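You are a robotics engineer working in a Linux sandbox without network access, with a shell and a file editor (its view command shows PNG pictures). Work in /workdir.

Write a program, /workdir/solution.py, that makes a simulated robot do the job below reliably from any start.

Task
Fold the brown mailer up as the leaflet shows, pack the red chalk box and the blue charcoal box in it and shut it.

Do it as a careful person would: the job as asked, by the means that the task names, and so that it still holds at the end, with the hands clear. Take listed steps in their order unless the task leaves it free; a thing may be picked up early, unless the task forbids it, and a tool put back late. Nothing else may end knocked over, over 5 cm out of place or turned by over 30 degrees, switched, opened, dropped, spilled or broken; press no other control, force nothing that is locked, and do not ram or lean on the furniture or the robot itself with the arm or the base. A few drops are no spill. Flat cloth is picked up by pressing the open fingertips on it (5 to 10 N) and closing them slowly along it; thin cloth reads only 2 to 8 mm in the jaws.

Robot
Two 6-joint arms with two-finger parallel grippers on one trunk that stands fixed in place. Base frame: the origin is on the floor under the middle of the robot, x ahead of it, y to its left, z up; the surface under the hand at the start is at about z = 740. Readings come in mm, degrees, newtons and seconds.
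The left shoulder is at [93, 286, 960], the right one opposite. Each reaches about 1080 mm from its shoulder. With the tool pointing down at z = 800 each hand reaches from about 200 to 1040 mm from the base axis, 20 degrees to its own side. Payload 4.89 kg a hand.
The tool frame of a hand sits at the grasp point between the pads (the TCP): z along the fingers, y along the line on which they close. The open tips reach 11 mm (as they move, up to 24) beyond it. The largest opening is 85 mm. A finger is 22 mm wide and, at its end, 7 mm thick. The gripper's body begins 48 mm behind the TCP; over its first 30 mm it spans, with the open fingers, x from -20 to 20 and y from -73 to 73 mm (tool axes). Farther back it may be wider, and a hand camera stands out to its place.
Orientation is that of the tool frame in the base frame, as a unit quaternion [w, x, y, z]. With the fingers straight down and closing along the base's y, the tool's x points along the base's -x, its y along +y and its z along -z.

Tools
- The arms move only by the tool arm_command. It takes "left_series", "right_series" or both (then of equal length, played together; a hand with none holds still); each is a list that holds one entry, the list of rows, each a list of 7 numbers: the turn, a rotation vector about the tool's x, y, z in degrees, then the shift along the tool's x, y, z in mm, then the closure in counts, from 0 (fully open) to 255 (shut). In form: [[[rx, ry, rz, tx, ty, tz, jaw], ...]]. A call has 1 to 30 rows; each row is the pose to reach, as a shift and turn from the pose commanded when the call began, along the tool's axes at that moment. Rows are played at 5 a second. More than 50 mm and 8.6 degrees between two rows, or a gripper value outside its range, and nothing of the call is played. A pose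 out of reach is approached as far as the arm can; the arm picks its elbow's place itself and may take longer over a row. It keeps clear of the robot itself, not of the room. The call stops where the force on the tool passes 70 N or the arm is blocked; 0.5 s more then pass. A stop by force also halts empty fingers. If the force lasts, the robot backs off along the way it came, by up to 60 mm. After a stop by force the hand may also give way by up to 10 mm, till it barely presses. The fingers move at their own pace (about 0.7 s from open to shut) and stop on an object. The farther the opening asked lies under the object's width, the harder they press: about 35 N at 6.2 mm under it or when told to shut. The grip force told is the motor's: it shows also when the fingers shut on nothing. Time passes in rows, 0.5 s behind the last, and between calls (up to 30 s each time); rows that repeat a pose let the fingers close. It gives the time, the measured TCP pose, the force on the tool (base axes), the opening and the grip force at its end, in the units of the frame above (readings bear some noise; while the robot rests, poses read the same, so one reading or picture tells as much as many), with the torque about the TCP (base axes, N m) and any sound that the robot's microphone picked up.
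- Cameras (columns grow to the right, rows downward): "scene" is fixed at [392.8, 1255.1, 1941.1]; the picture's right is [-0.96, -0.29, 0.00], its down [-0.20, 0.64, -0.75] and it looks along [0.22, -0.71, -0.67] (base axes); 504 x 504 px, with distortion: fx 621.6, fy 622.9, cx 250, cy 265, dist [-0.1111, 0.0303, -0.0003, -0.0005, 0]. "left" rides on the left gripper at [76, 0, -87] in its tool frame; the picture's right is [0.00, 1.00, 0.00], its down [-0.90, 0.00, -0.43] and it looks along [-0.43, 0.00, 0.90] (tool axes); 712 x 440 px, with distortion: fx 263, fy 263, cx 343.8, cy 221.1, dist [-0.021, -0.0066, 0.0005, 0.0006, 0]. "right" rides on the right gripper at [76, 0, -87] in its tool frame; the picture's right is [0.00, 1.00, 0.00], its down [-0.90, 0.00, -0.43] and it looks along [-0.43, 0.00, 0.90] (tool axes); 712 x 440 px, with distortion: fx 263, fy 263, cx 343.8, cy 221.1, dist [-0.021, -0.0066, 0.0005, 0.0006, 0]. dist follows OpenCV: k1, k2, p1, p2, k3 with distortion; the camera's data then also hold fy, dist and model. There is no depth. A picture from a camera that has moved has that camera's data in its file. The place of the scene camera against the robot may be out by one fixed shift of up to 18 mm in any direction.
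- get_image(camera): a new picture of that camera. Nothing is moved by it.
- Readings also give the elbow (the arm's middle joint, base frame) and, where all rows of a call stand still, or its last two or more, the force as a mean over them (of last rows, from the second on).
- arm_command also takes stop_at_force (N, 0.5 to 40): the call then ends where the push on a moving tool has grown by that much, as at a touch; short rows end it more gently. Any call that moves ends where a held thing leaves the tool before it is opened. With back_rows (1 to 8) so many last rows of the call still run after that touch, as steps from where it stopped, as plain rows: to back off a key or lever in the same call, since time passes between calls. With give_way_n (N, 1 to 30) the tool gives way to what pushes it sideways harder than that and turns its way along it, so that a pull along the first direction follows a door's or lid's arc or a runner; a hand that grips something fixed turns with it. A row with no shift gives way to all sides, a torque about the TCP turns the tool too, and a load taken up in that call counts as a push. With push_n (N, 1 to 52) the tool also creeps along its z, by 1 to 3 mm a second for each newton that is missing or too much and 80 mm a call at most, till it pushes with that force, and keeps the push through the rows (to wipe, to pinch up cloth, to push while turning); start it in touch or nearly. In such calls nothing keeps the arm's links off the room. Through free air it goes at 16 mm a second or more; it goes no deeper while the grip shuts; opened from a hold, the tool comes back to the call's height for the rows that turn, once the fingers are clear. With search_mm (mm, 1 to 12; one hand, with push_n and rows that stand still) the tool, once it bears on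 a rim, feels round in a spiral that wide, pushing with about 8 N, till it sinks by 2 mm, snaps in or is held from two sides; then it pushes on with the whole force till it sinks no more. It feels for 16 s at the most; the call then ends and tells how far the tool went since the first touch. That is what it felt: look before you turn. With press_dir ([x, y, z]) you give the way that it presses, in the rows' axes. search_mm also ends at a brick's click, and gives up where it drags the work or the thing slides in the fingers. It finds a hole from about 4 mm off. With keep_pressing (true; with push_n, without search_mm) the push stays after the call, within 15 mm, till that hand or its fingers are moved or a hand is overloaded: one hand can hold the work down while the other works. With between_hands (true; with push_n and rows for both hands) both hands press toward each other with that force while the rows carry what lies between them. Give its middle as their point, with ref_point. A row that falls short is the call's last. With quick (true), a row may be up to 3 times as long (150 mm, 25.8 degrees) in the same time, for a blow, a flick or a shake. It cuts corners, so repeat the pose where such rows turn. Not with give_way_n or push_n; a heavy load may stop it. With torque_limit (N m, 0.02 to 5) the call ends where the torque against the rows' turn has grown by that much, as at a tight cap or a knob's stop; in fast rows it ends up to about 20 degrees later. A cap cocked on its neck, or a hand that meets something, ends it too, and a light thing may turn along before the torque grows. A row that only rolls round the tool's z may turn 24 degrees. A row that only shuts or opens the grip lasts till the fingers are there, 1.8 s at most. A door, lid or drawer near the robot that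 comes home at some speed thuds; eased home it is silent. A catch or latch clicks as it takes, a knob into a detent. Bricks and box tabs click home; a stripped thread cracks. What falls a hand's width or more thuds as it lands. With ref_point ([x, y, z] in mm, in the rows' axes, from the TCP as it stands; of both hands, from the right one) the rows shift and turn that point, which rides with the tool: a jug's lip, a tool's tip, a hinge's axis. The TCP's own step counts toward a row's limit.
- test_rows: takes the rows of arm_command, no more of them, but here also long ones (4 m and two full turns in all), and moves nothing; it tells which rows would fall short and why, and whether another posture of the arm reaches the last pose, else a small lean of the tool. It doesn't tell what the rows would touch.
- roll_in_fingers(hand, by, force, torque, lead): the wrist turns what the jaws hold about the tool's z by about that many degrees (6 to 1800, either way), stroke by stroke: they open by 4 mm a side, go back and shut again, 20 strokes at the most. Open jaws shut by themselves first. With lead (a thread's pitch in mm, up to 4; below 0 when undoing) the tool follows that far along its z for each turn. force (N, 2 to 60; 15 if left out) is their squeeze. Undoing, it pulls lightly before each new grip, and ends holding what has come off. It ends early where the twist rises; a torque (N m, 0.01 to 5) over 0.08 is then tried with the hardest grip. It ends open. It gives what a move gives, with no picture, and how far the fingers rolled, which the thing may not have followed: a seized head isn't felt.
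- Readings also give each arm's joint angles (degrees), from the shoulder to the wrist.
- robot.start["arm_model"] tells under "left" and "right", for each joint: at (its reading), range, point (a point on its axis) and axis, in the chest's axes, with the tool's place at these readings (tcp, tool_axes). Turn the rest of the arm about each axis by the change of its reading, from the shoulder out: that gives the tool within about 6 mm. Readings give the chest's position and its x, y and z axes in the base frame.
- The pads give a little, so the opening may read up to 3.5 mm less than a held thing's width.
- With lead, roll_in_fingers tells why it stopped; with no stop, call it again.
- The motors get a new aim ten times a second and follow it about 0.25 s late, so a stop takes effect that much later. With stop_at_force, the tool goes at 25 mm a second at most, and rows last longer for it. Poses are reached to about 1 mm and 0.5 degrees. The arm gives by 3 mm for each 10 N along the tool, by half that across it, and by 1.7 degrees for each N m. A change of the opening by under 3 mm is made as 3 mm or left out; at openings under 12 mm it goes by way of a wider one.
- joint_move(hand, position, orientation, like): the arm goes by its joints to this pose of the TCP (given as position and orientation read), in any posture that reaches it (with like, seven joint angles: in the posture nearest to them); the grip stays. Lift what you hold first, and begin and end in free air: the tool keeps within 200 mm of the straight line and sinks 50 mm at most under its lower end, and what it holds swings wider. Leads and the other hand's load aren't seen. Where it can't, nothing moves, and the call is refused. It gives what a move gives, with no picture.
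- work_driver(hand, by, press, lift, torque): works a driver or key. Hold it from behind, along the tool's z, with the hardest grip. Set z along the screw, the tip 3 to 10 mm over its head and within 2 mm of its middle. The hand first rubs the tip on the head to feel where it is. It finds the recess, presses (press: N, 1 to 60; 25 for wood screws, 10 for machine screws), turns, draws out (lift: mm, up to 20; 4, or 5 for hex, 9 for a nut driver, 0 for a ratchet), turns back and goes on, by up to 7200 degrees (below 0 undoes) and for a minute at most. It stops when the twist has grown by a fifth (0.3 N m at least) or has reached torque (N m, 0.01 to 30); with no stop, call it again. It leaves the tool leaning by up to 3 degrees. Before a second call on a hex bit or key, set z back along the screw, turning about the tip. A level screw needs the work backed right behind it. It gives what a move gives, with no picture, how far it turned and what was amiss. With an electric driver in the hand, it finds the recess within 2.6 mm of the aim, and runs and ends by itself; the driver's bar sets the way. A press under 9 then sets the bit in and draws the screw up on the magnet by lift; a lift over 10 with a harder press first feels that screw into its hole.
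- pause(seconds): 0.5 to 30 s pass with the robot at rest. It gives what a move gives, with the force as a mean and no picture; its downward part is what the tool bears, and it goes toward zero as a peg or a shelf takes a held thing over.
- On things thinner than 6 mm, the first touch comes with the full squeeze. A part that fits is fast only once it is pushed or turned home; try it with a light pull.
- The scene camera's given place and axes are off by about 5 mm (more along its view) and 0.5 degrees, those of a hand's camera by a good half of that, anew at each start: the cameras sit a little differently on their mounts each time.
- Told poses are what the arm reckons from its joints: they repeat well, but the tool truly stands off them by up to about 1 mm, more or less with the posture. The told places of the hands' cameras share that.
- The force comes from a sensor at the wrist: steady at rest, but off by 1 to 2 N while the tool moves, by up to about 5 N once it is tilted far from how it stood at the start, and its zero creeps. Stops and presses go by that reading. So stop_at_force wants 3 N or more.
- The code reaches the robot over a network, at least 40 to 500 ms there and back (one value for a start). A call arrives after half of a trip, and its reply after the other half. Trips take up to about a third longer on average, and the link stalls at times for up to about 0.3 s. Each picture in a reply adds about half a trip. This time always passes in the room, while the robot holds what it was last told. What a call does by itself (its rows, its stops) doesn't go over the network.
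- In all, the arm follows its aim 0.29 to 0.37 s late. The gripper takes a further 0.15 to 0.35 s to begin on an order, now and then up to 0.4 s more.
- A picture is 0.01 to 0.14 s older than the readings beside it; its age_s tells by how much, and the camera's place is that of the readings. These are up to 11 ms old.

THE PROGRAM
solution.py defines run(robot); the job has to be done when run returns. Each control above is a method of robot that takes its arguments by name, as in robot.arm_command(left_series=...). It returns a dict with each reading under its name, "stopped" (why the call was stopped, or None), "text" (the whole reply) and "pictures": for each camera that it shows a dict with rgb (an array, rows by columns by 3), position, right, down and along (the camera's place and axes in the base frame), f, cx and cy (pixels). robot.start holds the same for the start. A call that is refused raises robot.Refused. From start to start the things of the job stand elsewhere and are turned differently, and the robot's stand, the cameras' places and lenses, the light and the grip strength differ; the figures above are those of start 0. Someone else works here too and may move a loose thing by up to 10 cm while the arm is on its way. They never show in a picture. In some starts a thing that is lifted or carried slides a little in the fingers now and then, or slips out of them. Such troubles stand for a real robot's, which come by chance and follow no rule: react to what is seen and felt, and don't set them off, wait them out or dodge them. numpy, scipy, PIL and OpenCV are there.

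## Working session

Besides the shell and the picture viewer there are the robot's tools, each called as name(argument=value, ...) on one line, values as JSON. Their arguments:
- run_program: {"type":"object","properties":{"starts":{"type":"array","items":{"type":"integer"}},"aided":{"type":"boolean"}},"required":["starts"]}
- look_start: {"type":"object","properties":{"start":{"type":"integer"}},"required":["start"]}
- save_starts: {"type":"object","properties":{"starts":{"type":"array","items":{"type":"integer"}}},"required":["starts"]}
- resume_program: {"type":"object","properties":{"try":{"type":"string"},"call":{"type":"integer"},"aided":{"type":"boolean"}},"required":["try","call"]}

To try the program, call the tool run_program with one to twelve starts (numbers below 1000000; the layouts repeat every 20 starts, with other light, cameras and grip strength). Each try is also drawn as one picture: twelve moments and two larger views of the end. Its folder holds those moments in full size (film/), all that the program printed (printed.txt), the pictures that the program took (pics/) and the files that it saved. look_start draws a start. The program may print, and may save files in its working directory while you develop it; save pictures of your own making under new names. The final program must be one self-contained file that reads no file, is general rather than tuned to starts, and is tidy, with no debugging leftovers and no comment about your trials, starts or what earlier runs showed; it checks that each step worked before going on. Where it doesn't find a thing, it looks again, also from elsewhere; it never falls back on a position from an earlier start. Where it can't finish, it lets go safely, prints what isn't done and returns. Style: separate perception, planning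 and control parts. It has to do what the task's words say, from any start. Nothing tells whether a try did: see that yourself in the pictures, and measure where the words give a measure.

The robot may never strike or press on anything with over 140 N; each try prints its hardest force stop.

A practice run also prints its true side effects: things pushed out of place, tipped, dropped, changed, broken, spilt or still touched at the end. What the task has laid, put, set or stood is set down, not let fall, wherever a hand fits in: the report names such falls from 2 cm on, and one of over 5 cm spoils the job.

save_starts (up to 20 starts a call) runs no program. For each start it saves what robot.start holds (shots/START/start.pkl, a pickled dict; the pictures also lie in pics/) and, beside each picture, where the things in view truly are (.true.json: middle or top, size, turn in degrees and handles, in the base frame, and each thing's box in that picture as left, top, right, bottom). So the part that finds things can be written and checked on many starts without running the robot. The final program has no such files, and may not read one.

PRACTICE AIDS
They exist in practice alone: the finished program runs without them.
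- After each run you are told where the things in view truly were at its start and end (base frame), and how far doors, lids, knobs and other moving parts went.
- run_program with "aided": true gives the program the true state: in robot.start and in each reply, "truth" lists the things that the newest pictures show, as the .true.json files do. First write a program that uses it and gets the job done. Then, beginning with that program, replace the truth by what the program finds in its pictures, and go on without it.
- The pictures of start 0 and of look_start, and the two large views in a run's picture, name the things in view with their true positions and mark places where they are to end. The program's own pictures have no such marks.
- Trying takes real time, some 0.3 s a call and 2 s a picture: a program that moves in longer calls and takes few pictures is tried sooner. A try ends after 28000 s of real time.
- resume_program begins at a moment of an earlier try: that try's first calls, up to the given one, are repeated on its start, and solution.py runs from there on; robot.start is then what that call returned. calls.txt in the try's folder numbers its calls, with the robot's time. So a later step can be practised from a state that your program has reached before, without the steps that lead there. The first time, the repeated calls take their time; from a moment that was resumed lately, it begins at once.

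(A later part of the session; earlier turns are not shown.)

```bash
cd /workdir && ls && wc -l src/*.py
```

```text
__pycache__
build.py
clr.py
data.py
dev.py
dry.py
dry2.py
dryrun.py
ed.py
evalsee.py
geo.py
lg.sh
lib.py
mailer.py
mont.py
pics
runs
setup_.py
shots
solution.py
src
start0
steps.py
t.py
tmp
whole.py
  196 src/a_model.py
  170 src/b_see.py
  421 src/c_plan.py
  194 src/d_control.py
  427 src/e_job.py
 1408 total
```

```bash
cd /workdir && cat src/a_model.py src/c_plan.py
```

```text
"""Fold a roll-end mailer, pack two boxes in it and shut it.

The flat blank is slid to the table's front edge, where a finger gets under its
panels. Card springs back, so each crease is bent well past a right angle while
the other hand holds the work. Lengths are in mm, angles in degrees, forces in N.

Parts: model, perception, planning, control, and the job that ties them together.
"""
import re
from contextlib import contextmanager, suppress
from itertools import product
from typing import NamedTuple

import cv2
import numpy as np
from scipy.ndimage import map_coordinates
from scipy.optimize import least_squares, minimize
from scipy.spatial.transform import Rotation


# =============================================================================
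# Model: frames, the mailer, the boxes and the gripper
# =============================================================================

def vec(*values):
    return np.array(values, float)


def unit(v):
    return v / np.linalg.norm(v)


def polar(angle, radius=1.0):
    return radius * vec(np.cos(np.radians(angle)), np.sin(np.radians(angle)))


def bearing(v):
    return float(np.degrees(np.arctan2(v[1], v[0])))


def wrap(angle, period=360.0):
    return (angle + period / 2) % period - period / 2


def turn(axis, angle):
    return Rotation.from_rotvec(np.asarray(axis, float) * angle, degrees=True).as_matrix()


def ramp(keys, count):
    """Evenly spread rows along the straight pieces between the key rows."""
    keys = np.array(keys, float)
    at = np.linspace(0, len(keys) - 1, count)
    return np.column_stack([np.interp(at, np.arange(len(keys)), column) for column in keys.T])


X, Y, Z = np.eye(3)
RIGHT, LEFT = 1, -1
SIDE_NAME = {RIGHT: "right", LEFT: "left"}


class Pose(NamedTuple):
    """A hand: the point midway between its fingertips, its tool axes and its opening."""
    tip: np.ndarray
    axes: np.ndarray
    gap: float = 0.0

    @property
    def tcp(self):
        return np.asarray(self.tip) - self.axes[:, 2] * finger_reach(self.gap)

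    def shifted(self, *by):
        return self._replace(tip=np.asarray(self.tip) + by)

    def opened(self, gap):
        return self._replace(gap=gap)


class Frame(NamedTuple):
    """Where a thing lies. A mailer's frame is under the middle of its base, with x to the
    right and y toward the lid. With side LEFT the frame is mirrored in x, so that one plan
    serves both hands."""
    origin: np.ndarray
    yaw: float
    side: int = RIGHT

    @property
    def matrix(self):
        return turn(Z, self.yaw) * (self.side, 1, 1)

    def to_base(self, points):
        return np.asarray(points) @ self.matrix.T + self.origin

    def to_local(self, points):
        return (np.asarray(points) - self.origin) @ self.matrix

    def pose_to_base(self, pose):
        axes = self.matrix @ pose.axes * (1, self.side, 1)
        return Pose(self.to_base(pose.tip), axes, pose.gap)

    def pose_to_local(self, pose):
        axes = self.matrix.T @ pose.axes * (1, self.side, 1)
        return Pose(self.to_local(pose.tip), axes, pose.gap)

    def shifted(self, *by):
        return self._replace(origin=self.to_base(by))

    def seen_by(self, side):
        return self._replace(side=side)


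class Panel(NamedTuple):
    """A piece of the flat blank, which folds up about the line through pivot along axis."""
    parent: str
    pivot: tuple
    axis: tuple
    outline: list


class Box(NamedTuple):
    name: str
    length: float
    width: float
    height: float
    colour: tuple           # mixes of red, green and blue that are all high on it


def rectangle(x0, x1, y0, y1):
    return [(x0, y0), (x1, y0), (x1, y1), (x0, y1)]


TABLE_HEIGHT = 740.0        # roughly; it is measured by touch
CARD = 3.0                  # thickness
HALF_DEPTH = 51.5           # hinges of the front and back wall
EAR_HINGE, SIDE_HINGE, TOP_HINGE, WING_HINGE = 85.0, 88.0, 146.3, 77.0
WALL_HEIGHT, LID_DEPTH = 58.0, 99.5
SIDE_WALL_X = 84.6          # middle of a finished double wall
SIDE_WALL_THICKNESS = 9.6
NOOK = (132.5, 52.9)        # inside corner of the outline between an ear and a side panel


def mailer_panels():
    ear = [(85, 54), (128.5, 54), (132.5, 58), (132.5, 91), (108, 105.7), (85, 107)]
    wing = [(77, 111), (87.5, 113.4), (97, 119.3), (107, 128.5), (125, 153.5), (125, 185.2),
            (77, 202.2)]
    tuck = [(-71, 209), (71, 209), (71, 240), (65, 255), (50, 261), (-50, 261), (-65, 255),
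            (-71, 240)]
    inner = [(153.1, -48.5), (209.3, -45.5), (209.3, 45.5), (153.1, 48.5)]
    panels = {
        "base": Panel("", (0, 0), (1, 0), rectangle(-88, 88, -51.5, 51.5)),
        "front wall": Panel("base", (0, -51.5), (-1, 0), rectangle(-85, 85, -109.4, -51.5)),
        "back wall": Panel("base", (0, 51.5), (1, 0), rectangle(-85, 85, 51.5, 109.5)),
        "lid": Panel("back wall", (0, 109.5), (1, 0), rectangle(-77, 77, 109.5, 209)),
        "tuck flap": Panel("lid", (0, 209), (1, 0), tuck),
    }
    for side, word in SIDE_NAME.items():
        for name, parent, hinge, outline in (
                ("front ear", "front wall", EAR_HINGE, [(x, -y) for x, y in ear]),
                ("back ear", "back wall", EAR_HINGE, ear),
                ("lid wing", "lid", WING_HINGE, wing),
                ("outer wall", "base", SIDE_HINGE, rectangle(88, 146.3, -52.9, 52.9)),
                ("wall top", f"{word} outer wall", TOP_HINGE,
                 rectangle(146.3, 153.1, -48.9, 48.9)),
                ("inner wall", f"{word} wall top", 153.1, inner)):
            panels[f"{word} {name}"] = Panel(parent, (side * hinge, 0), (0, -side),
                                             [(side * x, y) for x, y in outline])
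    return panels


PANELS = mailer_panels()
BLUE = Box("blue charcoal box", 110.0, 35.0, 17.0, ((-1, 0, 1), (0, -1.5, 1.5)))
RED = Box("red chalk box", 85.0, 45.0, 17.0, ((1, -2, 1), (1, 0, -1)))


def folded_panels(angles):
    """The corners of each panel's middle plane in the mailer's frame, at these fold angles."""
    placed, corners = {"": (np.eye(3), vec(0, 0, CARD / 2))}, {}
    for name, panel in PANELS.items():
        axes, origin = placed[panel.parent]
        fold, pivot = turn((*panel.axis, 0), angles.get(name, 0)), vec(*panel.pivot, 0)
        placed[name] = axes, origin = axes @ fold, axes @ (pivot - fold @ pivot) + origin
        corners[name] = np.array(panel.outline) @ axes[:, :2].T + origin
    return corners


def box_corners(box):
    foot = rectangle(-box.length / 2, box.length / 2, -box.width / 2, box.width / 2)
    return np.array([(x, y, z) for z in (0, box.height) for x, y in foot])


FULL_GAP = 85.0
FINGER_HALF_WIDTH, FINGER_THICKNESS = 11.0, 7.0


def finger_reach(gap):
    """How far the tips stand beyond the TCP; they swing on a parallel linkage."""
    return np.sqrt(57.5 ** 2 - (gap / 2 - 5.7) ** 2) - 33.5
# =============================================================================
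# Planning: poses and paths, for the right hand in the mailer's frame unless told
# =============================================================================

def aim(azimuth, elevation, camera):
    """Tool axes for fingers that come from the right (azimuth 0) or the front (90)."""
    level, height = polar(elevation)
    z = -vec(*polar(-azimuth, level), height)
    x = unit(camera - z * (camera @ z))
    return np.column_stack([x, np.cross(z, x), z])


UPRIGHT = aim(0, 90, -Y)                    # closes along x
ACROSS = aim(0, 90, X)                      # closes along y
SLANT = aim(0, 45, -Y)
ROD = aim(50, 25, -Z)
PINCH = turn(X, 27) @ UPRIGHT               # leans away from the lid
THUMB = aim(12, 48, -Y)
HOLD = turn(Y, 18) @ turn(X, 14) @ UPRIGHT @ turn(Z, -33)

DOWN = aim(0, 90, -X)                       # in the base frame

REST = Pose((200, -60, 150), SLANT)
VIEW = Pose((95, -15, 225), ACROSS, FULL_GAP)
WALL_GRIP = Pose((SIDE_WALL_X, -6, 26), PINCH, 7)
WALL_HOLD = Pose((SIDE_WALL_X, -18, 44), turn(X, 36) @ UPRIGHT, 7)     # leaves the tray free
FRONT_GRIP = Pose((40, -52, 42), ACROSS, 1)
ABOVE_WALL = Pose((SIDE_WALL_X, -50, 120), PINCH, 32)
OVERHANG_AT = 17.0          # the middle of the base lies so far behind the table's edge
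TRAY_SHIFT = 62.0           # and the finished tray so much farther


def extent(axes, direction):
    """How far the shut tips stand out from their middle along a direction."""
    return (FINGER_HALF_WIDTH * abs(axes[:, 0] @ direction)
            + FINGER_THICKNESS * abs(axes[:, 1] @ direction))


def against(point, normal, axes):
    """Shut tips that bear on the card at a point of its middle plane."""
    return Pose(vec(*point) + vec(*normal) * (CARD / 2 + extent(axes, vec(*normal))), axes)


def over_spot(x, y, axes, height=12):
    return Pose((x, y, extent(axes, Z) + height), axes)


# --- Clearing the table and placing the blank (base frame) ---

def vantage_points(side):
    """Poses from which a hand's camera sees its half of the table past the fingers."""
    return [Pose((x, -side * y, TABLE_HEIGHT + z), aim(180, 80, -X), FULL_GAP)
            for x, y, z in ((650, 190, 390), (700, 360, 300), (760, 150, 330), (560, 260, 300))]


def same_place(one, other, distance, angle, period=360):
    return (np.linalg.norm((one.origin - other.origin)[:2]) < distance
            and abs(wrap(one.yaw - other.yaw, period)) < angle)


def footprint(points):
    return cv2.convexHull(np.float32(points[:, :2]))


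def blank_footprint(blank):
    return footprint(blank.to_base(np.vstack(list(folded_panels({}).values()))))


def box_rim(box, place):
    corners = place.to_base(box_corners(box)[:4])
    return ramp([*corners, corners[0]], 17)


def clearance(points, footprints):
    return min(-cv2.pointPolygonTest(shape, (float(p[0]), float(p[1])), True)
               for shape in footprints for p in points)


def probing_lane(side, blank, boxes):
    """The x to start from and a y on this side where a finger can feel for the table's edge."""
    shapes = [blank_footprint(blank), *(footprint(box_rim(*item)) for item in boxes.items())]
    nearest = float(shapes[0][..., 0].min())
    lanes = [ramp([(nearest - 80, -side * y), (nearest + 90, -side * y)], 12)
             for y in (340, 380, 300, 420, 260)]
    return max(lanes, key=lambda lane: min(clearance(lane, shapes), 50))[0]


def blank_route(blank, goal):
    """Frames on the way to the goal: toward the edge, round, and out over the edge."""
    twist = wrap(goal.yaw - blank.yaw)
    x, y, _ = goal.to_local(blank.origin)
    depth = np.clip(y, 10, 55)
    keys = [(x, y, 0), (x / 2, depth, twist / 10), (0, depth, twist), (0, 0, twist)]
    route = [blank]
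    for start, end in zip(keys, keys[1:]):
        count = int(max(np.abs(np.subtract(end, start)) / (7, 7, 2.5))) + 2
        route += [Frame(goal.to_base((x, y, 0)), blank.yaw + angle)
                  for x, y, angle in ramp([start, end], count)[1:]]
    return route


def working_room(route, work):
    """What the blank sweeps on its route and where the hands come down to the table."""
    middle = [(x * side, y, 0) for x, y in ((245, -30), (245, 190), (140, 290))
              for side in (RIGHT, LEFT)]
    lane = [(x, y, 0) for x, y in rectangle(200, 310, 145, 195)]
    return [*map(blank_footprint, route), footprint(work.to_base(middle)),
            footprint(work.to_base(lane))]


def parking_place(box, side, work, taken):
    places = [Frame(work.to_base((side * x, 85, 0)), work.yaw + 90) for x in range(300, 440, 10)]
    return max(places, key=lambda place: min(clearance(box_rim(box, place), taken), 35))


def box_grasp(box, place, side, depth):
    """Open fingers round a box, so deep below its top, the wrist near the middle of its range."""
    yaw = side * (45 + wrap(side * place.yaw - 45, 180))
    return Pose(place.to_base((0, 0, box.height - depth)), aim(0, 90, vec(*-polar(yaw), 0)),
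                box.width + 28)


def carry_path(start, goal):
    """Low over the table, and turning only once the box is away from its neighbours."""
    lifted = start.shifted(0, 0, 18)
    middle = lifted._replace(tip=(lifted.tip + (*goal.tip[:2], lifted.tip[2])) / 2)
    return [lifted, middle, goal._replace(tip=vec(*goal.tip[:2], lifted.tip[2])), goal]


ARM_AXIS, UPRIGHT_REACH, WRIST_TO_TIP = (60, 420), 895.0, 266.0


class Clamp:
    """One finger of each open hand in opposite nooks of the blank, which leaves it no way to go.
    The hands are tipped a little, so that their other fingers pass over the card."""

    def __init__(self, route, work):
        self.work = work
        middle = route[len(route) // 2].yaw
        self.right_end = 1 if wrap(middle) < 0 else -1
        self.diagonal = 1 if wrap(middle + 90, 180) < 0 else -1
        self.camera = X * self.right_end * self.diagonal

    def pose(self, side, blank, play=0.0, lift=0.0):
        """The tips brush the table, except where they cross its edge; they lean to reach far."""
        end = side * self.right_end
        back = end * self.diagonal
        pad = vec(end * (NOOK[0] + FINGER_HALF_WIDTH + play + 0.5), back * (NOOK[1] + play), 0)
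        from_edge = abs(self.work.to_local(blank.to_base(pad))[1] + OVERHANG_AT)
        height = np.interp(from_edge, (16, 26), (0.9, 0.0)) + lift
        reach = np.linalg.norm(blank.to_base(pad * (1, 0, 0))[:2] - vec(*ARM_AXIS) * (1, -side))
        lean = np.degrees(np.arcsin(np.clip((reach - UPRIGHT_REACH) / WRIST_TO_TIP * 1.2, 0, 0.5)))
        tilt = turn(Y, -end * lean) @ turn(X, -back * 6)
        tip = pad - tilt[:, 1] * back * FULL_GAP / 2
        tip += Z * (height + FINGER_HALF_WIDTH * abs(tilt[2, 0]))
        return blank.pose_to_base(Pose(tip, tilt @ aim(0, 90, self.camera), FULL_GAP))


def first_stage(route):
    """As much of a route as the wrists can follow without taking hold anew."""
    return [frame for frame in route if abs(frame.yaw - route[0].yaw) < 100]


# --- Folding ---

class Stroke(NamedTuple):
    """The way to a panel, the push that bends it, and the way out as it springs back."""
    approach: list
    bend: list
    leave: list
    speed: float = 40.0


class Hold(NamedTuple):
    """The way to a spot where the work is pressed down, the first step off it, and the way out."""
    approach: list
    force: float
    step_off: tuple
    leave: list


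SEESAW = aim(90, 18, -Z)
UNDER_WING = aim(0, 28, Z)
LEANING = aim(0, 78, -Y)
ON_PANEL = turn(X, 12) @ ACROSS
LEVEL = aim(0, 20, -Y)

BEFORE_SEESAW = {
    LEFT: [Pose((60, -120, 200), SEESAW), over_spot(30, -92, SEESAW, 20)],
    RIGHT: [Pose(tip, UNDER_WING) for tip in ((220, 100, 150), (145, 170, 60), (145, 170, 13))]}
SEESAW_DOWN = over_spot(30, -92, SEESAW, -19)
BELOW_WING = Pose((98, 170, 13), UNDER_WING)

HOLD_FROM_FRONT = Hold([over_spot(30, -92, SEESAW, 30), over_spot(10, 5, SEESAW, 30),
                        over_spot(10, 5, SEESAW)], 38, (0, 0, 40), [Pose((45, -60, 120), SEESAW)])
HOLD_FROM_ABOVE = Hold([Pose(tip, LEANING) for tip in ((45, -30, 100), (45, 5, 40), (45, 14, 14))],
                       35, (0, 0, 30), [])
HOLD_BASE = Hold([Pose((45, -25, 110), HOLD), Pose((26, 8, 30), HOLD), over_spot(26, 10, HOLD)],
                 30, (5, -5, 40), [Pose((45, -30, 110), HOLD)])
HOLD_FAR_PANEL = Hold([Pose(tip, ON_PANEL) for tip in ((20, -40, 130), (-114, -30, 110),
                                                       (-114, 8, 16))],
                      25, (0, -8, 40), [Pose((-114, -30, 110), ON_PANEL),
                                        Pose((20, -40, 130), ON_PANEL)])
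HOLD_FAR_WALL = Hold([Pose(tip, THUMB) for tip in ((90, -30, 140), (30, -10, 130), (-30, 26, 95),
                                                   (-84, 26, 80), (-84, 26, 72))],
                     30, (8, 0, 25), [Pose((30, -10, 130), THUMB)])
HOLD_NEAR_WALL = Hold([Pose(tip, LEVEL) for tip in ((125, 0, 100), (84.4, 10, 78), (84.4, 10, 72))],
                      22, (10, 0, 20), [REST])


def back_wall_stroke():
    """A finger under the lid's wing carries lid and back wall up and over."""
    def at(angle):
        y, z = polar(angle, np.interp(angle, (90, 125), (118, 74)))
        x = np.interp(angle, (100, 125), (98, 62))
        return against((x, HALF_DEPTH + y, z + CARD / 2), (0, *polar(angle - 90)), UNDER_WING)

    return Stroke([], [at(a) for a in (*np.linspace(18, 130, 16), *np.linspace(134, 150, 5))],
                  [*map(at, np.linspace(145, 68, 11)), Pose((220, 110, 120), UNDER_WING)])


def front_wall_stroke():
    """From beyond the table's edge the finger takes the wall on its side, then on its tip."""
    def at(angle):
        def ray(a):
            return vec(0, *polar(180 - a))

        slope, overlap = 45 + max(angle - 100, 0) / 2, 10
        up = ray(slope + 90) * FINGER_HALF_WIDTH
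        if angle <= slope:
            tip = ray(angle) * WALL_HEIGHT - ray(slope) * overlap - up
        else:
            tip = ray(angle) * (WALL_HEIGHT - overlap) - up
        tip += vec(50, -HALF_DEPTH, CARD / 2) + ray(angle - 90) * CARD / 2
        return Pose(tip, aim(90, slope, -up))

    start = at(-14)
    return Stroke([start.shifted(100, -10, 120), start.shifted(0, -30, 100),
                   start.shifted(0, -30, 0), start],
                  [at(a) for a in (*np.linspace(-6, 130, 18), *np.linspace(134, 153, 5))],
                  [*map(at, np.linspace(148, 65, 11)), Pose((80, -130, 100), start.axes),
                   Pose((200, -100, 130), start.axes), Pose((200, -100, 110), SLANT)])


def flap_pose(hinge_x, wall_y, height, lever, angle):
    """The finger on a flap with an upright hinge: near edge up to 90 degrees, far edge after."""
    if angle <= 90:
        radius, edge = lever + 5, -FINGER_HALF_WIDTH
    else:
        radius, edge = np.interp(angle, (90, 125), (lever - 17, lever)), FINGER_HALF_WIDTH
    x, y = polar(angle, radius) + polar(angle - 90, CARD / 2)
    return vec(hinge_x + x + 5, wall_y - y - edge, height)


def ear_stroke(end):
    """For the back ear (end 1) or the front ear (end -1)."""
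    def at(angle):
        wall_y = np.interp(angle, (0, 60, 100, 145), (54, 51, 52, 56))
        return Pose(flap_pose(EAR_HINGE, wall_y, 20, 33, angle) * (1, end, 1), SLANT)

    return Stroke([Pose((170, end * 100, 70), SLANT), Pose((125, end * 100, 20), SLANT)],
                  [at(a) for a in np.linspace(0, 148, 15)],
                  [*map(at, np.linspace(148, 90, 4)), Pose((125, end * 25, 30), SLANT),
                   Pose((170, end * 25, 70), SLANT)])


def wing_stroke():
    def at(angle):
        lid_y = np.interp(angle, (0, 30, 100, 145, 165), (54, 50, 53, 57, 58))
        return Pose(flap_pose(WING_HINGE, lid_y, 103, 36, angle), SLANT)

    return Stroke([Pose(tip, SLANT) for tip in ((190, 20, 130), (170, 85, 120), (123, 85, 103))],
                  [at(a) for a in (*np.linspace(0, 45, 5), *np.linspace(50, 168, 12))],
                  [*map(at, np.linspace(168, 90, 5)), Pose((125, 20, 112), SLANT),
                   Pose((180, 0, 140), SLANT)])


def side_stroke(hinge_x, top):
    """The finger gets under the overhanging front edge of a side panel and lifts it."""
    lever = 42

    def at(angle):
        (x, z), (nx, nz) = polar(angle, lever), polar(angle - 90)
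        y = np.interp(angle, (38, 55), (-32, -10))
        return against((hinge_x + x, y, z + CARD / 2), (nx, 0, nz), ROD)

    x = hinge_x + lever
    return Stroke([Pose((200, -75, 90), SLANT), Pose((x + 15, -75, 60), ROD),
                   Pose((x + 10, -70, -24), ROD), Pose((x, -32, -24), ROD)],
                  [at(a) for a in np.linspace(0, top, 13)],
                  [*map(at, np.linspace(top - 10, 45, 5)), Pose((x + 25, -70, 30), ROD),
                   Pose((210, -70, 70), SLANT), REST], speed=12)


def nudge_path():
    """Folding the ears drags the long walls outward; a push on each brings it back."""
    return [Pose(tip, SLANT) for tip in (
        (170, 95, 110), (110, 95, 110), (110, 57.5, 110), (110, 85, 110), (170, 85, 110),
        (170, -90, 90), (70, -90, 48), (70, -64.5, 48), (70, -90, 48), (180, -90, 100))]


def astride_side(inner, outer):
    """Open jaws round a side wall, from the (x, z) of the inner and of the outer tip."""
    (x, z), across = np.add(inner, outer) / 2, np.subtract(outer, inner)
    return Pose((x, WALL_GRIP.tip[1], z), turn(Y, -bearing(across)) @ PINCH,
                np.linalg.norm(across))


def roll_legs():
    """Legs (poses, speed) in which the outer finger stands the outer wall up and the inner one
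    turns the inner wall down. The last one rises, so that the tab doesn't jam on the base."""
    def plough(x, z):
        return astride_side((x - 47, z + 17), (x, z))

    return [([plough(220, 120), plough(215, 62)], 30),
            ([plough(130, 62), plough(108, 52), plough(90, 47)], 10),
            ([astride_side((47, 42), (90, 32)), astride_side((56, 21), (90, 16))], 3),
            ([astride_side((68, 20), (90, 18)), astride_side((77, 25), (90, 25))], 1.5)]


# --- The lid: its angle is 0 upright and 90 shut; points are (y, z) ---

OPEN_LID = -34.0            # where it rests once the tuck flap is folded


def lid_point(lid, along=LID_DEPTH, lift=0.0):
    return (vec(HALF_DEPTH + CARD / 2, WALL_HEIGHT + CARD / 2) + polar(90 + lid, along)
            + polar(lid, lift))


def tuck_point(lid, tuck, along, lift=0.0):
    return lid_point(lid) + polar(90 + lid + tuck, along) + polar(lid + tuck, lift)


def tuck_grip(lid, tuck):
    return Pose((10, *tuck_point(lid, tuck, 26)), turn(X, lid + tuck) @ ACROSS)


def tuck_stroke():
    """The gripped flap is turned forward while the lid is bent back out of the way."""
    start, end = tuck_grip(-1, 0).opened(50), tuck_grip(-37, 80).opened(30)
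    return Stroke([Pose((180, 0, 240), SLANT), start.shifted(0, 0, 55), start],
                  [tuck_grip(*a) for a in ramp([(0, 0), (-68, 140)], 22)],
                  [tuck_grip(*a) for a in ramp([(-68, 140), (-37, 80)], 8)]
                  + [end] * 5 + [end.shifted(*-70 * end.axes[:, 2]), Pose((150, -30, 240), ACROSS)])


def astride_lid(rear, front):
    across = rear - front
    return Pose((0, *(rear + front) / 2), turn(X, bearing(across)) @ ACROSS,
                np.linalg.norm(across))


def behind_lid(rear, lean):
    return astride_lid(rear, rear - polar(lean, FULL_GAP - 1))


def lid_swing():
    """The rear finger brings the lid forward: first the pad on its top, then the tip on it."""
    def pad_on_top(angle, room=0):
        return behind_lid(lid_point(angle, lift=CARD / 2) + (room, -16), 0)

    def tip_on_lid(angle):
        along = np.interp(angle, (0, 45), (83, 72))
        return behind_lid(lid_point(angle, along, CARD / 2), np.interp(angle, (10, 45), (0, 15)))

    start = pad_on_top(OPEN_LID, room=16)
    return ([start._replace(tip=(60, 20, 215)), start.shifted(0, 0, 70), start],
            [*map(pad_on_top, np.linspace(OPEN_LID, 0, 6)), *map(tip_on_lid, np.linspace(5, 45, 8))])


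def lid_tucking():
    """The front finger folds the flap in till it clears the front wall, and gives it up once
    it is inside, while the rear finger takes the lid down."""
    steering = [astride_lid(lid_point(lid, 70, CARD / 2), tuck_point(lid, flap, at, CARD / 2))
                for lid, flap, at in (*ramp([(46, 50, 40), (47, 72, 36), (49, 92, 34),
                                             (52, 110, 32)], 16),
                                      *ramp([(54, 110, 32), (68, 110, 28)], 8))]
    lowering = [astride_lid(lid_point(lid, along, CARD / 2), vec(y, z))
                for lid, along, y, z in ramp([(68, 70, -42, 68), (74, 72, -50, 68),
                                              (79, 75, -62, 68), (83, 79, -72, 66),
                                              (89, 84, -80, 60)], 20)]
    return steering + lowering


# --- Packing ---

GRIP_DEPTH = 10.0           # a box is held by its top, since the knuckles stay above the walls
CARRY_HEIGHT = 88.0


class Slot(NamedTuple):
    """Where in the tray a box is let go (the fingertips' place), and its final y."""
    tip: tuple
    y: float


def slot_for(box, first):
    """The first box goes in at the middle and is pushed to the back, the other in front of it.
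    Both keep a little away from the hand that holds the tray."""
    inside = HALF_DEPTH - CARD / 2
    if first:
        return Slot((6, 0, 14), inside - box.width / 2)
    y = -inside + 16.5 + box.width / 2
    return Slot((13, y, CARD + box.height + 1.5), y)


def way_over_wall(slot, gap):
    """From beside the tray to above the slot, in front of the lid's wing."""
    return [Pose((*at, CARRY_HEIGHT), ACROSS, gap) for at in ((210, -20), (60, -12), slot.tip[:2])]


def in_tray(y, z):
    """Shut fingers, which lean back where their knuckles come near the front wall."""
    return Pose((8, y, z), turn(X, min(y, 0) / 4) @ ACROSS)


def lies_in_tray(box, place, tray):
    """Whether a box is inside, clear of where the lid's wings and the tuck flap go."""
    x, y, _ = tray.to_local(place.to_base(box_corners(box))).T
    return np.abs(x).max() < 72 and y.min() > -46 and y.max() < 58
```

```bash
cd /workdir && cat src/d_control.py
```

```text
# =============================================================================
# Control: the arms
# =============================================================================

class Unfinished(Exception):
    """The job can't go on."""


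class Slipped(Exception):
    """The carried box has left the fingers."""


class Hand:
    """One arm. Poses are given in self.frame, or in the base frame where base is set."""
    SETTING_ROWS = 16

    def __init__(self, arms, side):
        self.arms, self.side, self.name = arms, side, SIDE_NAME[side]
        self.frame = Frame(vec(0, 0, 0), 0.0)
        self.carrying = None
        self.gap = self.width
        self.sync()

    def reading(self, what):
        return self.arms.reply[f"{self.name}_{what}"]

    @property
    def width(self):
        return self.reading("width")

    @property
    def force(self):
        return np.array(self.reading("ft_force"))

    @property
    def base_pose(self):
        return Pose(self.tcp + self.axes[:, 2] * finger_reach(self.gap), self.axes, self.gap)

    @property
    def pose(self):
        return self.frame.pose_to_local(self.base_pose)

    @property
    def touch_point(self):
        """Where the fingertips truly are, which under load is not where they were sent."""
        return self.reading("position") + self.axes[:, 2] * finger_reach(self.gap)

    def sync(self):
        """Take the commanded pose from the readings, allowing for the give of the arm."""
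        w, x, y, z = self.reading("orientation")
        self.axes = Rotation.from_quat((x, y, z, w)).as_matrix()
        self.tcp = np.array(self.reading("position"))
        if np.linalg.norm(self.force) > 3:
            self.tcp -= self.axes @ (self.axes.T @ self.force * (0.15, 0.15, 0.3))

    def rows(self, goals, speed=40.0):
        """Steps (tcp, axes, gap) through these goals, of at most speed mm each."""
        tcp, axes, steps = self.tcp, self.axes, []
        twist = np.clip(0.6 * speed, 1.5, 8)
        for goal_tcp, goal_axes, gap in goals:
            swing = Rotation.from_matrix(axes.T @ goal_axes).as_rotvec(degrees=True)
            count = int(np.ceil(max(np.linalg.norm(goal_tcp - tcp) / speed,
                                    np.linalg.norm(swing) / twist, 1) - 1e-6))
            steps += [(tcp + (goal_tcp - tcp) * share, axes @ turn(swing, share), gap)
                      for share in np.arange(1, count + 1) / count]
            tcp, axes = goal_tcp, goal_axes
        return steps

    def plan(self, poses, base=False, dwell=0, **pace):
        poses = poses if base else map(self.frame.pose_to_base, poses)
        steps = self.rows([(pose.tcp, pose.axes, pose.gap) for pose in poses], **pace)
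        return steps + steps[-1:] * dwell

    def move(self, *poses, **how):
        self.arms.play({self: self.plan(poses, **how)})

    def grip(self, gap, dwell=5):
        self.arms.play({self: [(self.tcp, self.axes, gap)] * dwell})

    def feel(self, pose, force, speed=5.0, base=False):
        """Move until something pushes back; tells whether something did."""
        return self.arms.play({self: self.plan([pose], base, speed=speed)}, stop_at_force=force)

    def probe(self, pose, speed):
        """Where something firm stands on the way to a pose (base frame). The force is unsteady
        in motion, so a touch counts only if it comes again at the same place."""
        last = None
        while self.feel(pose, force=4, speed=speed, base=True):
            if last is not None and np.linalg.norm(self.touch_point - last) < 2:
                return self.touch_point
            last = self.touch_point
        raise Unfinished("the table is not felt")

    def press(self, force, dwell=10):
        """Press down, and keep pressing until this hand is moved."""
        self.arms.play({self: [(self.tcp, self.axes, self.gap)] * dwell}, push_n=force,
                       press_dir=[float(v) for v in -self.axes[2]], keep_pressing=True)

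    def back_off(self, *by, speed=40.0):
        """Leave a touch or a press, after which the commanded pose is known again."""
        self.move(self.pose.shifted(*by), speed=speed, dwell=1)
        self.sync()

    @contextmanager
    def holding(self, hold):
        self.move(*hold.approach[:-1], speed=30)
        self.move(hold.approach[-1], speed=20, dwell=1)
        free = self.force
        self.press(hold.force)
        if (self.force - free)[2] < hold.force / 2:
            raise Unfinished(f"the {self.name} hand found nothing to hold down")
        yield
        self.back_off(*hold.step_off)
        self.move(*hold.leave)

    def stroke(self, stroke, free=None):
        """Bend a panel and wait for its crease to set; tells how hard the panel pushed back."""
        if stroke.approach:
            self.move(*stroke.approach, dwell=8)
        free = self.force if free is None else free
        self.move(*stroke.bend, speed=stroke.speed)
        self.grip(self.gap, dwell=self.SETTING_ROWS)
        spring = np.linalg.norm(self.force - free)
        self.move(*stroke.leave)
        return spring

    def picture(self):
        return self.arms.picture(self.name)


class Arms:
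    """Plays the steps of one hand or both, and keeps the newest readings."""
    MOST_ROWS = 30

    def __init__(self, robot):
        self.robot, self.reply = robot, robot.start
        self.clicks = 0
        self.hands = {side: Hand(self, side) for side in (RIGHT, LEFT)}

    def picture(self, camera):
        return Picture(self.robot.get_image(camera=camera)["pictures"][camera])

    def move_both(self, poses, **how):
        """Move each side through the poses that the function gives for it."""
        self.play({hand: hand.plan(poses(side), **how) for side, hand in self.hands.items()})

    def feel_both(self, poses, force, base=False):
        return self.play({hand: hand.plan(poses(side), base, speed=4)
                          for side, hand in self.hands.items()}, stop_at_force=force)

    def play(self, steps, **options):
        """Tells whether the move ended at an expected touch."""
        restarts = 0
        while any(steps.values()):
            count = min(self.MOST_ROWS, max(map(len, steps.values())))
            batch = {hand: (rows + rows[-1:] * count or [(hand.tcp, hand.axes, hand.gap)] * count)
                     [:count] for hand, rows in steps.items()}
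            stop = self.send(batch, options)
            if not stop:
                steps = {hand: rows[count:] for hand, rows in steps.items()}
            elif "left the tool" in stop and restarts < 8:
                # Card that slides between the fingers is also told as a lost thing.
                if any(hand.carrying for hand in steps):
                    raise Slipped
                restarts += 1
                row = re.search(r"row (\d+)", self.reply["text"])
                done = int(row.group(1)) - 1 if row else 0
                steps = {hand: hand.rows(rows[done:]) for hand, rows in steps.items()}
            elif "stop_at_force" in options and "as was asked" in stop:
                return True
            else:
                raise Unfinished(f"an arm was stopped: {stop}")
        return False

    def send(self, batch, options):
        series = {f"{hand.name}_series": [[self.row(hand, *step) for step in rows]]
                  for hand, rows in batch.items()}
        self.reply = self.robot.arm_command(**series, **options)
        self.clicks += "click" in str(self.reply.get("heard"))
        stop = self.reply["stopped"] and self.reply["text"]
        short = "out of reach" in self.reply["text"]
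        for hand, rows in batch.items():
            hand.tcp, hand.axes, hand.gap = rows[-1]
            if stop or short or "push_n" in options:
                hand.sync()
        if short:
            raise Unfinished("a pose is out of reach")
        return stop

    @staticmethod
    def row(hand, tcp, axes, gap):
        swing = Rotation.from_matrix(hand.axes.T @ axes).as_rotvec(degrees=True)
        closure = 255 if gap <= 0 else max(0, (85.2 - gap) * 3)
        return [float(v) for v in (*swing, *hand.axes.T @ (tcp - hand.tcp), closure)]
```

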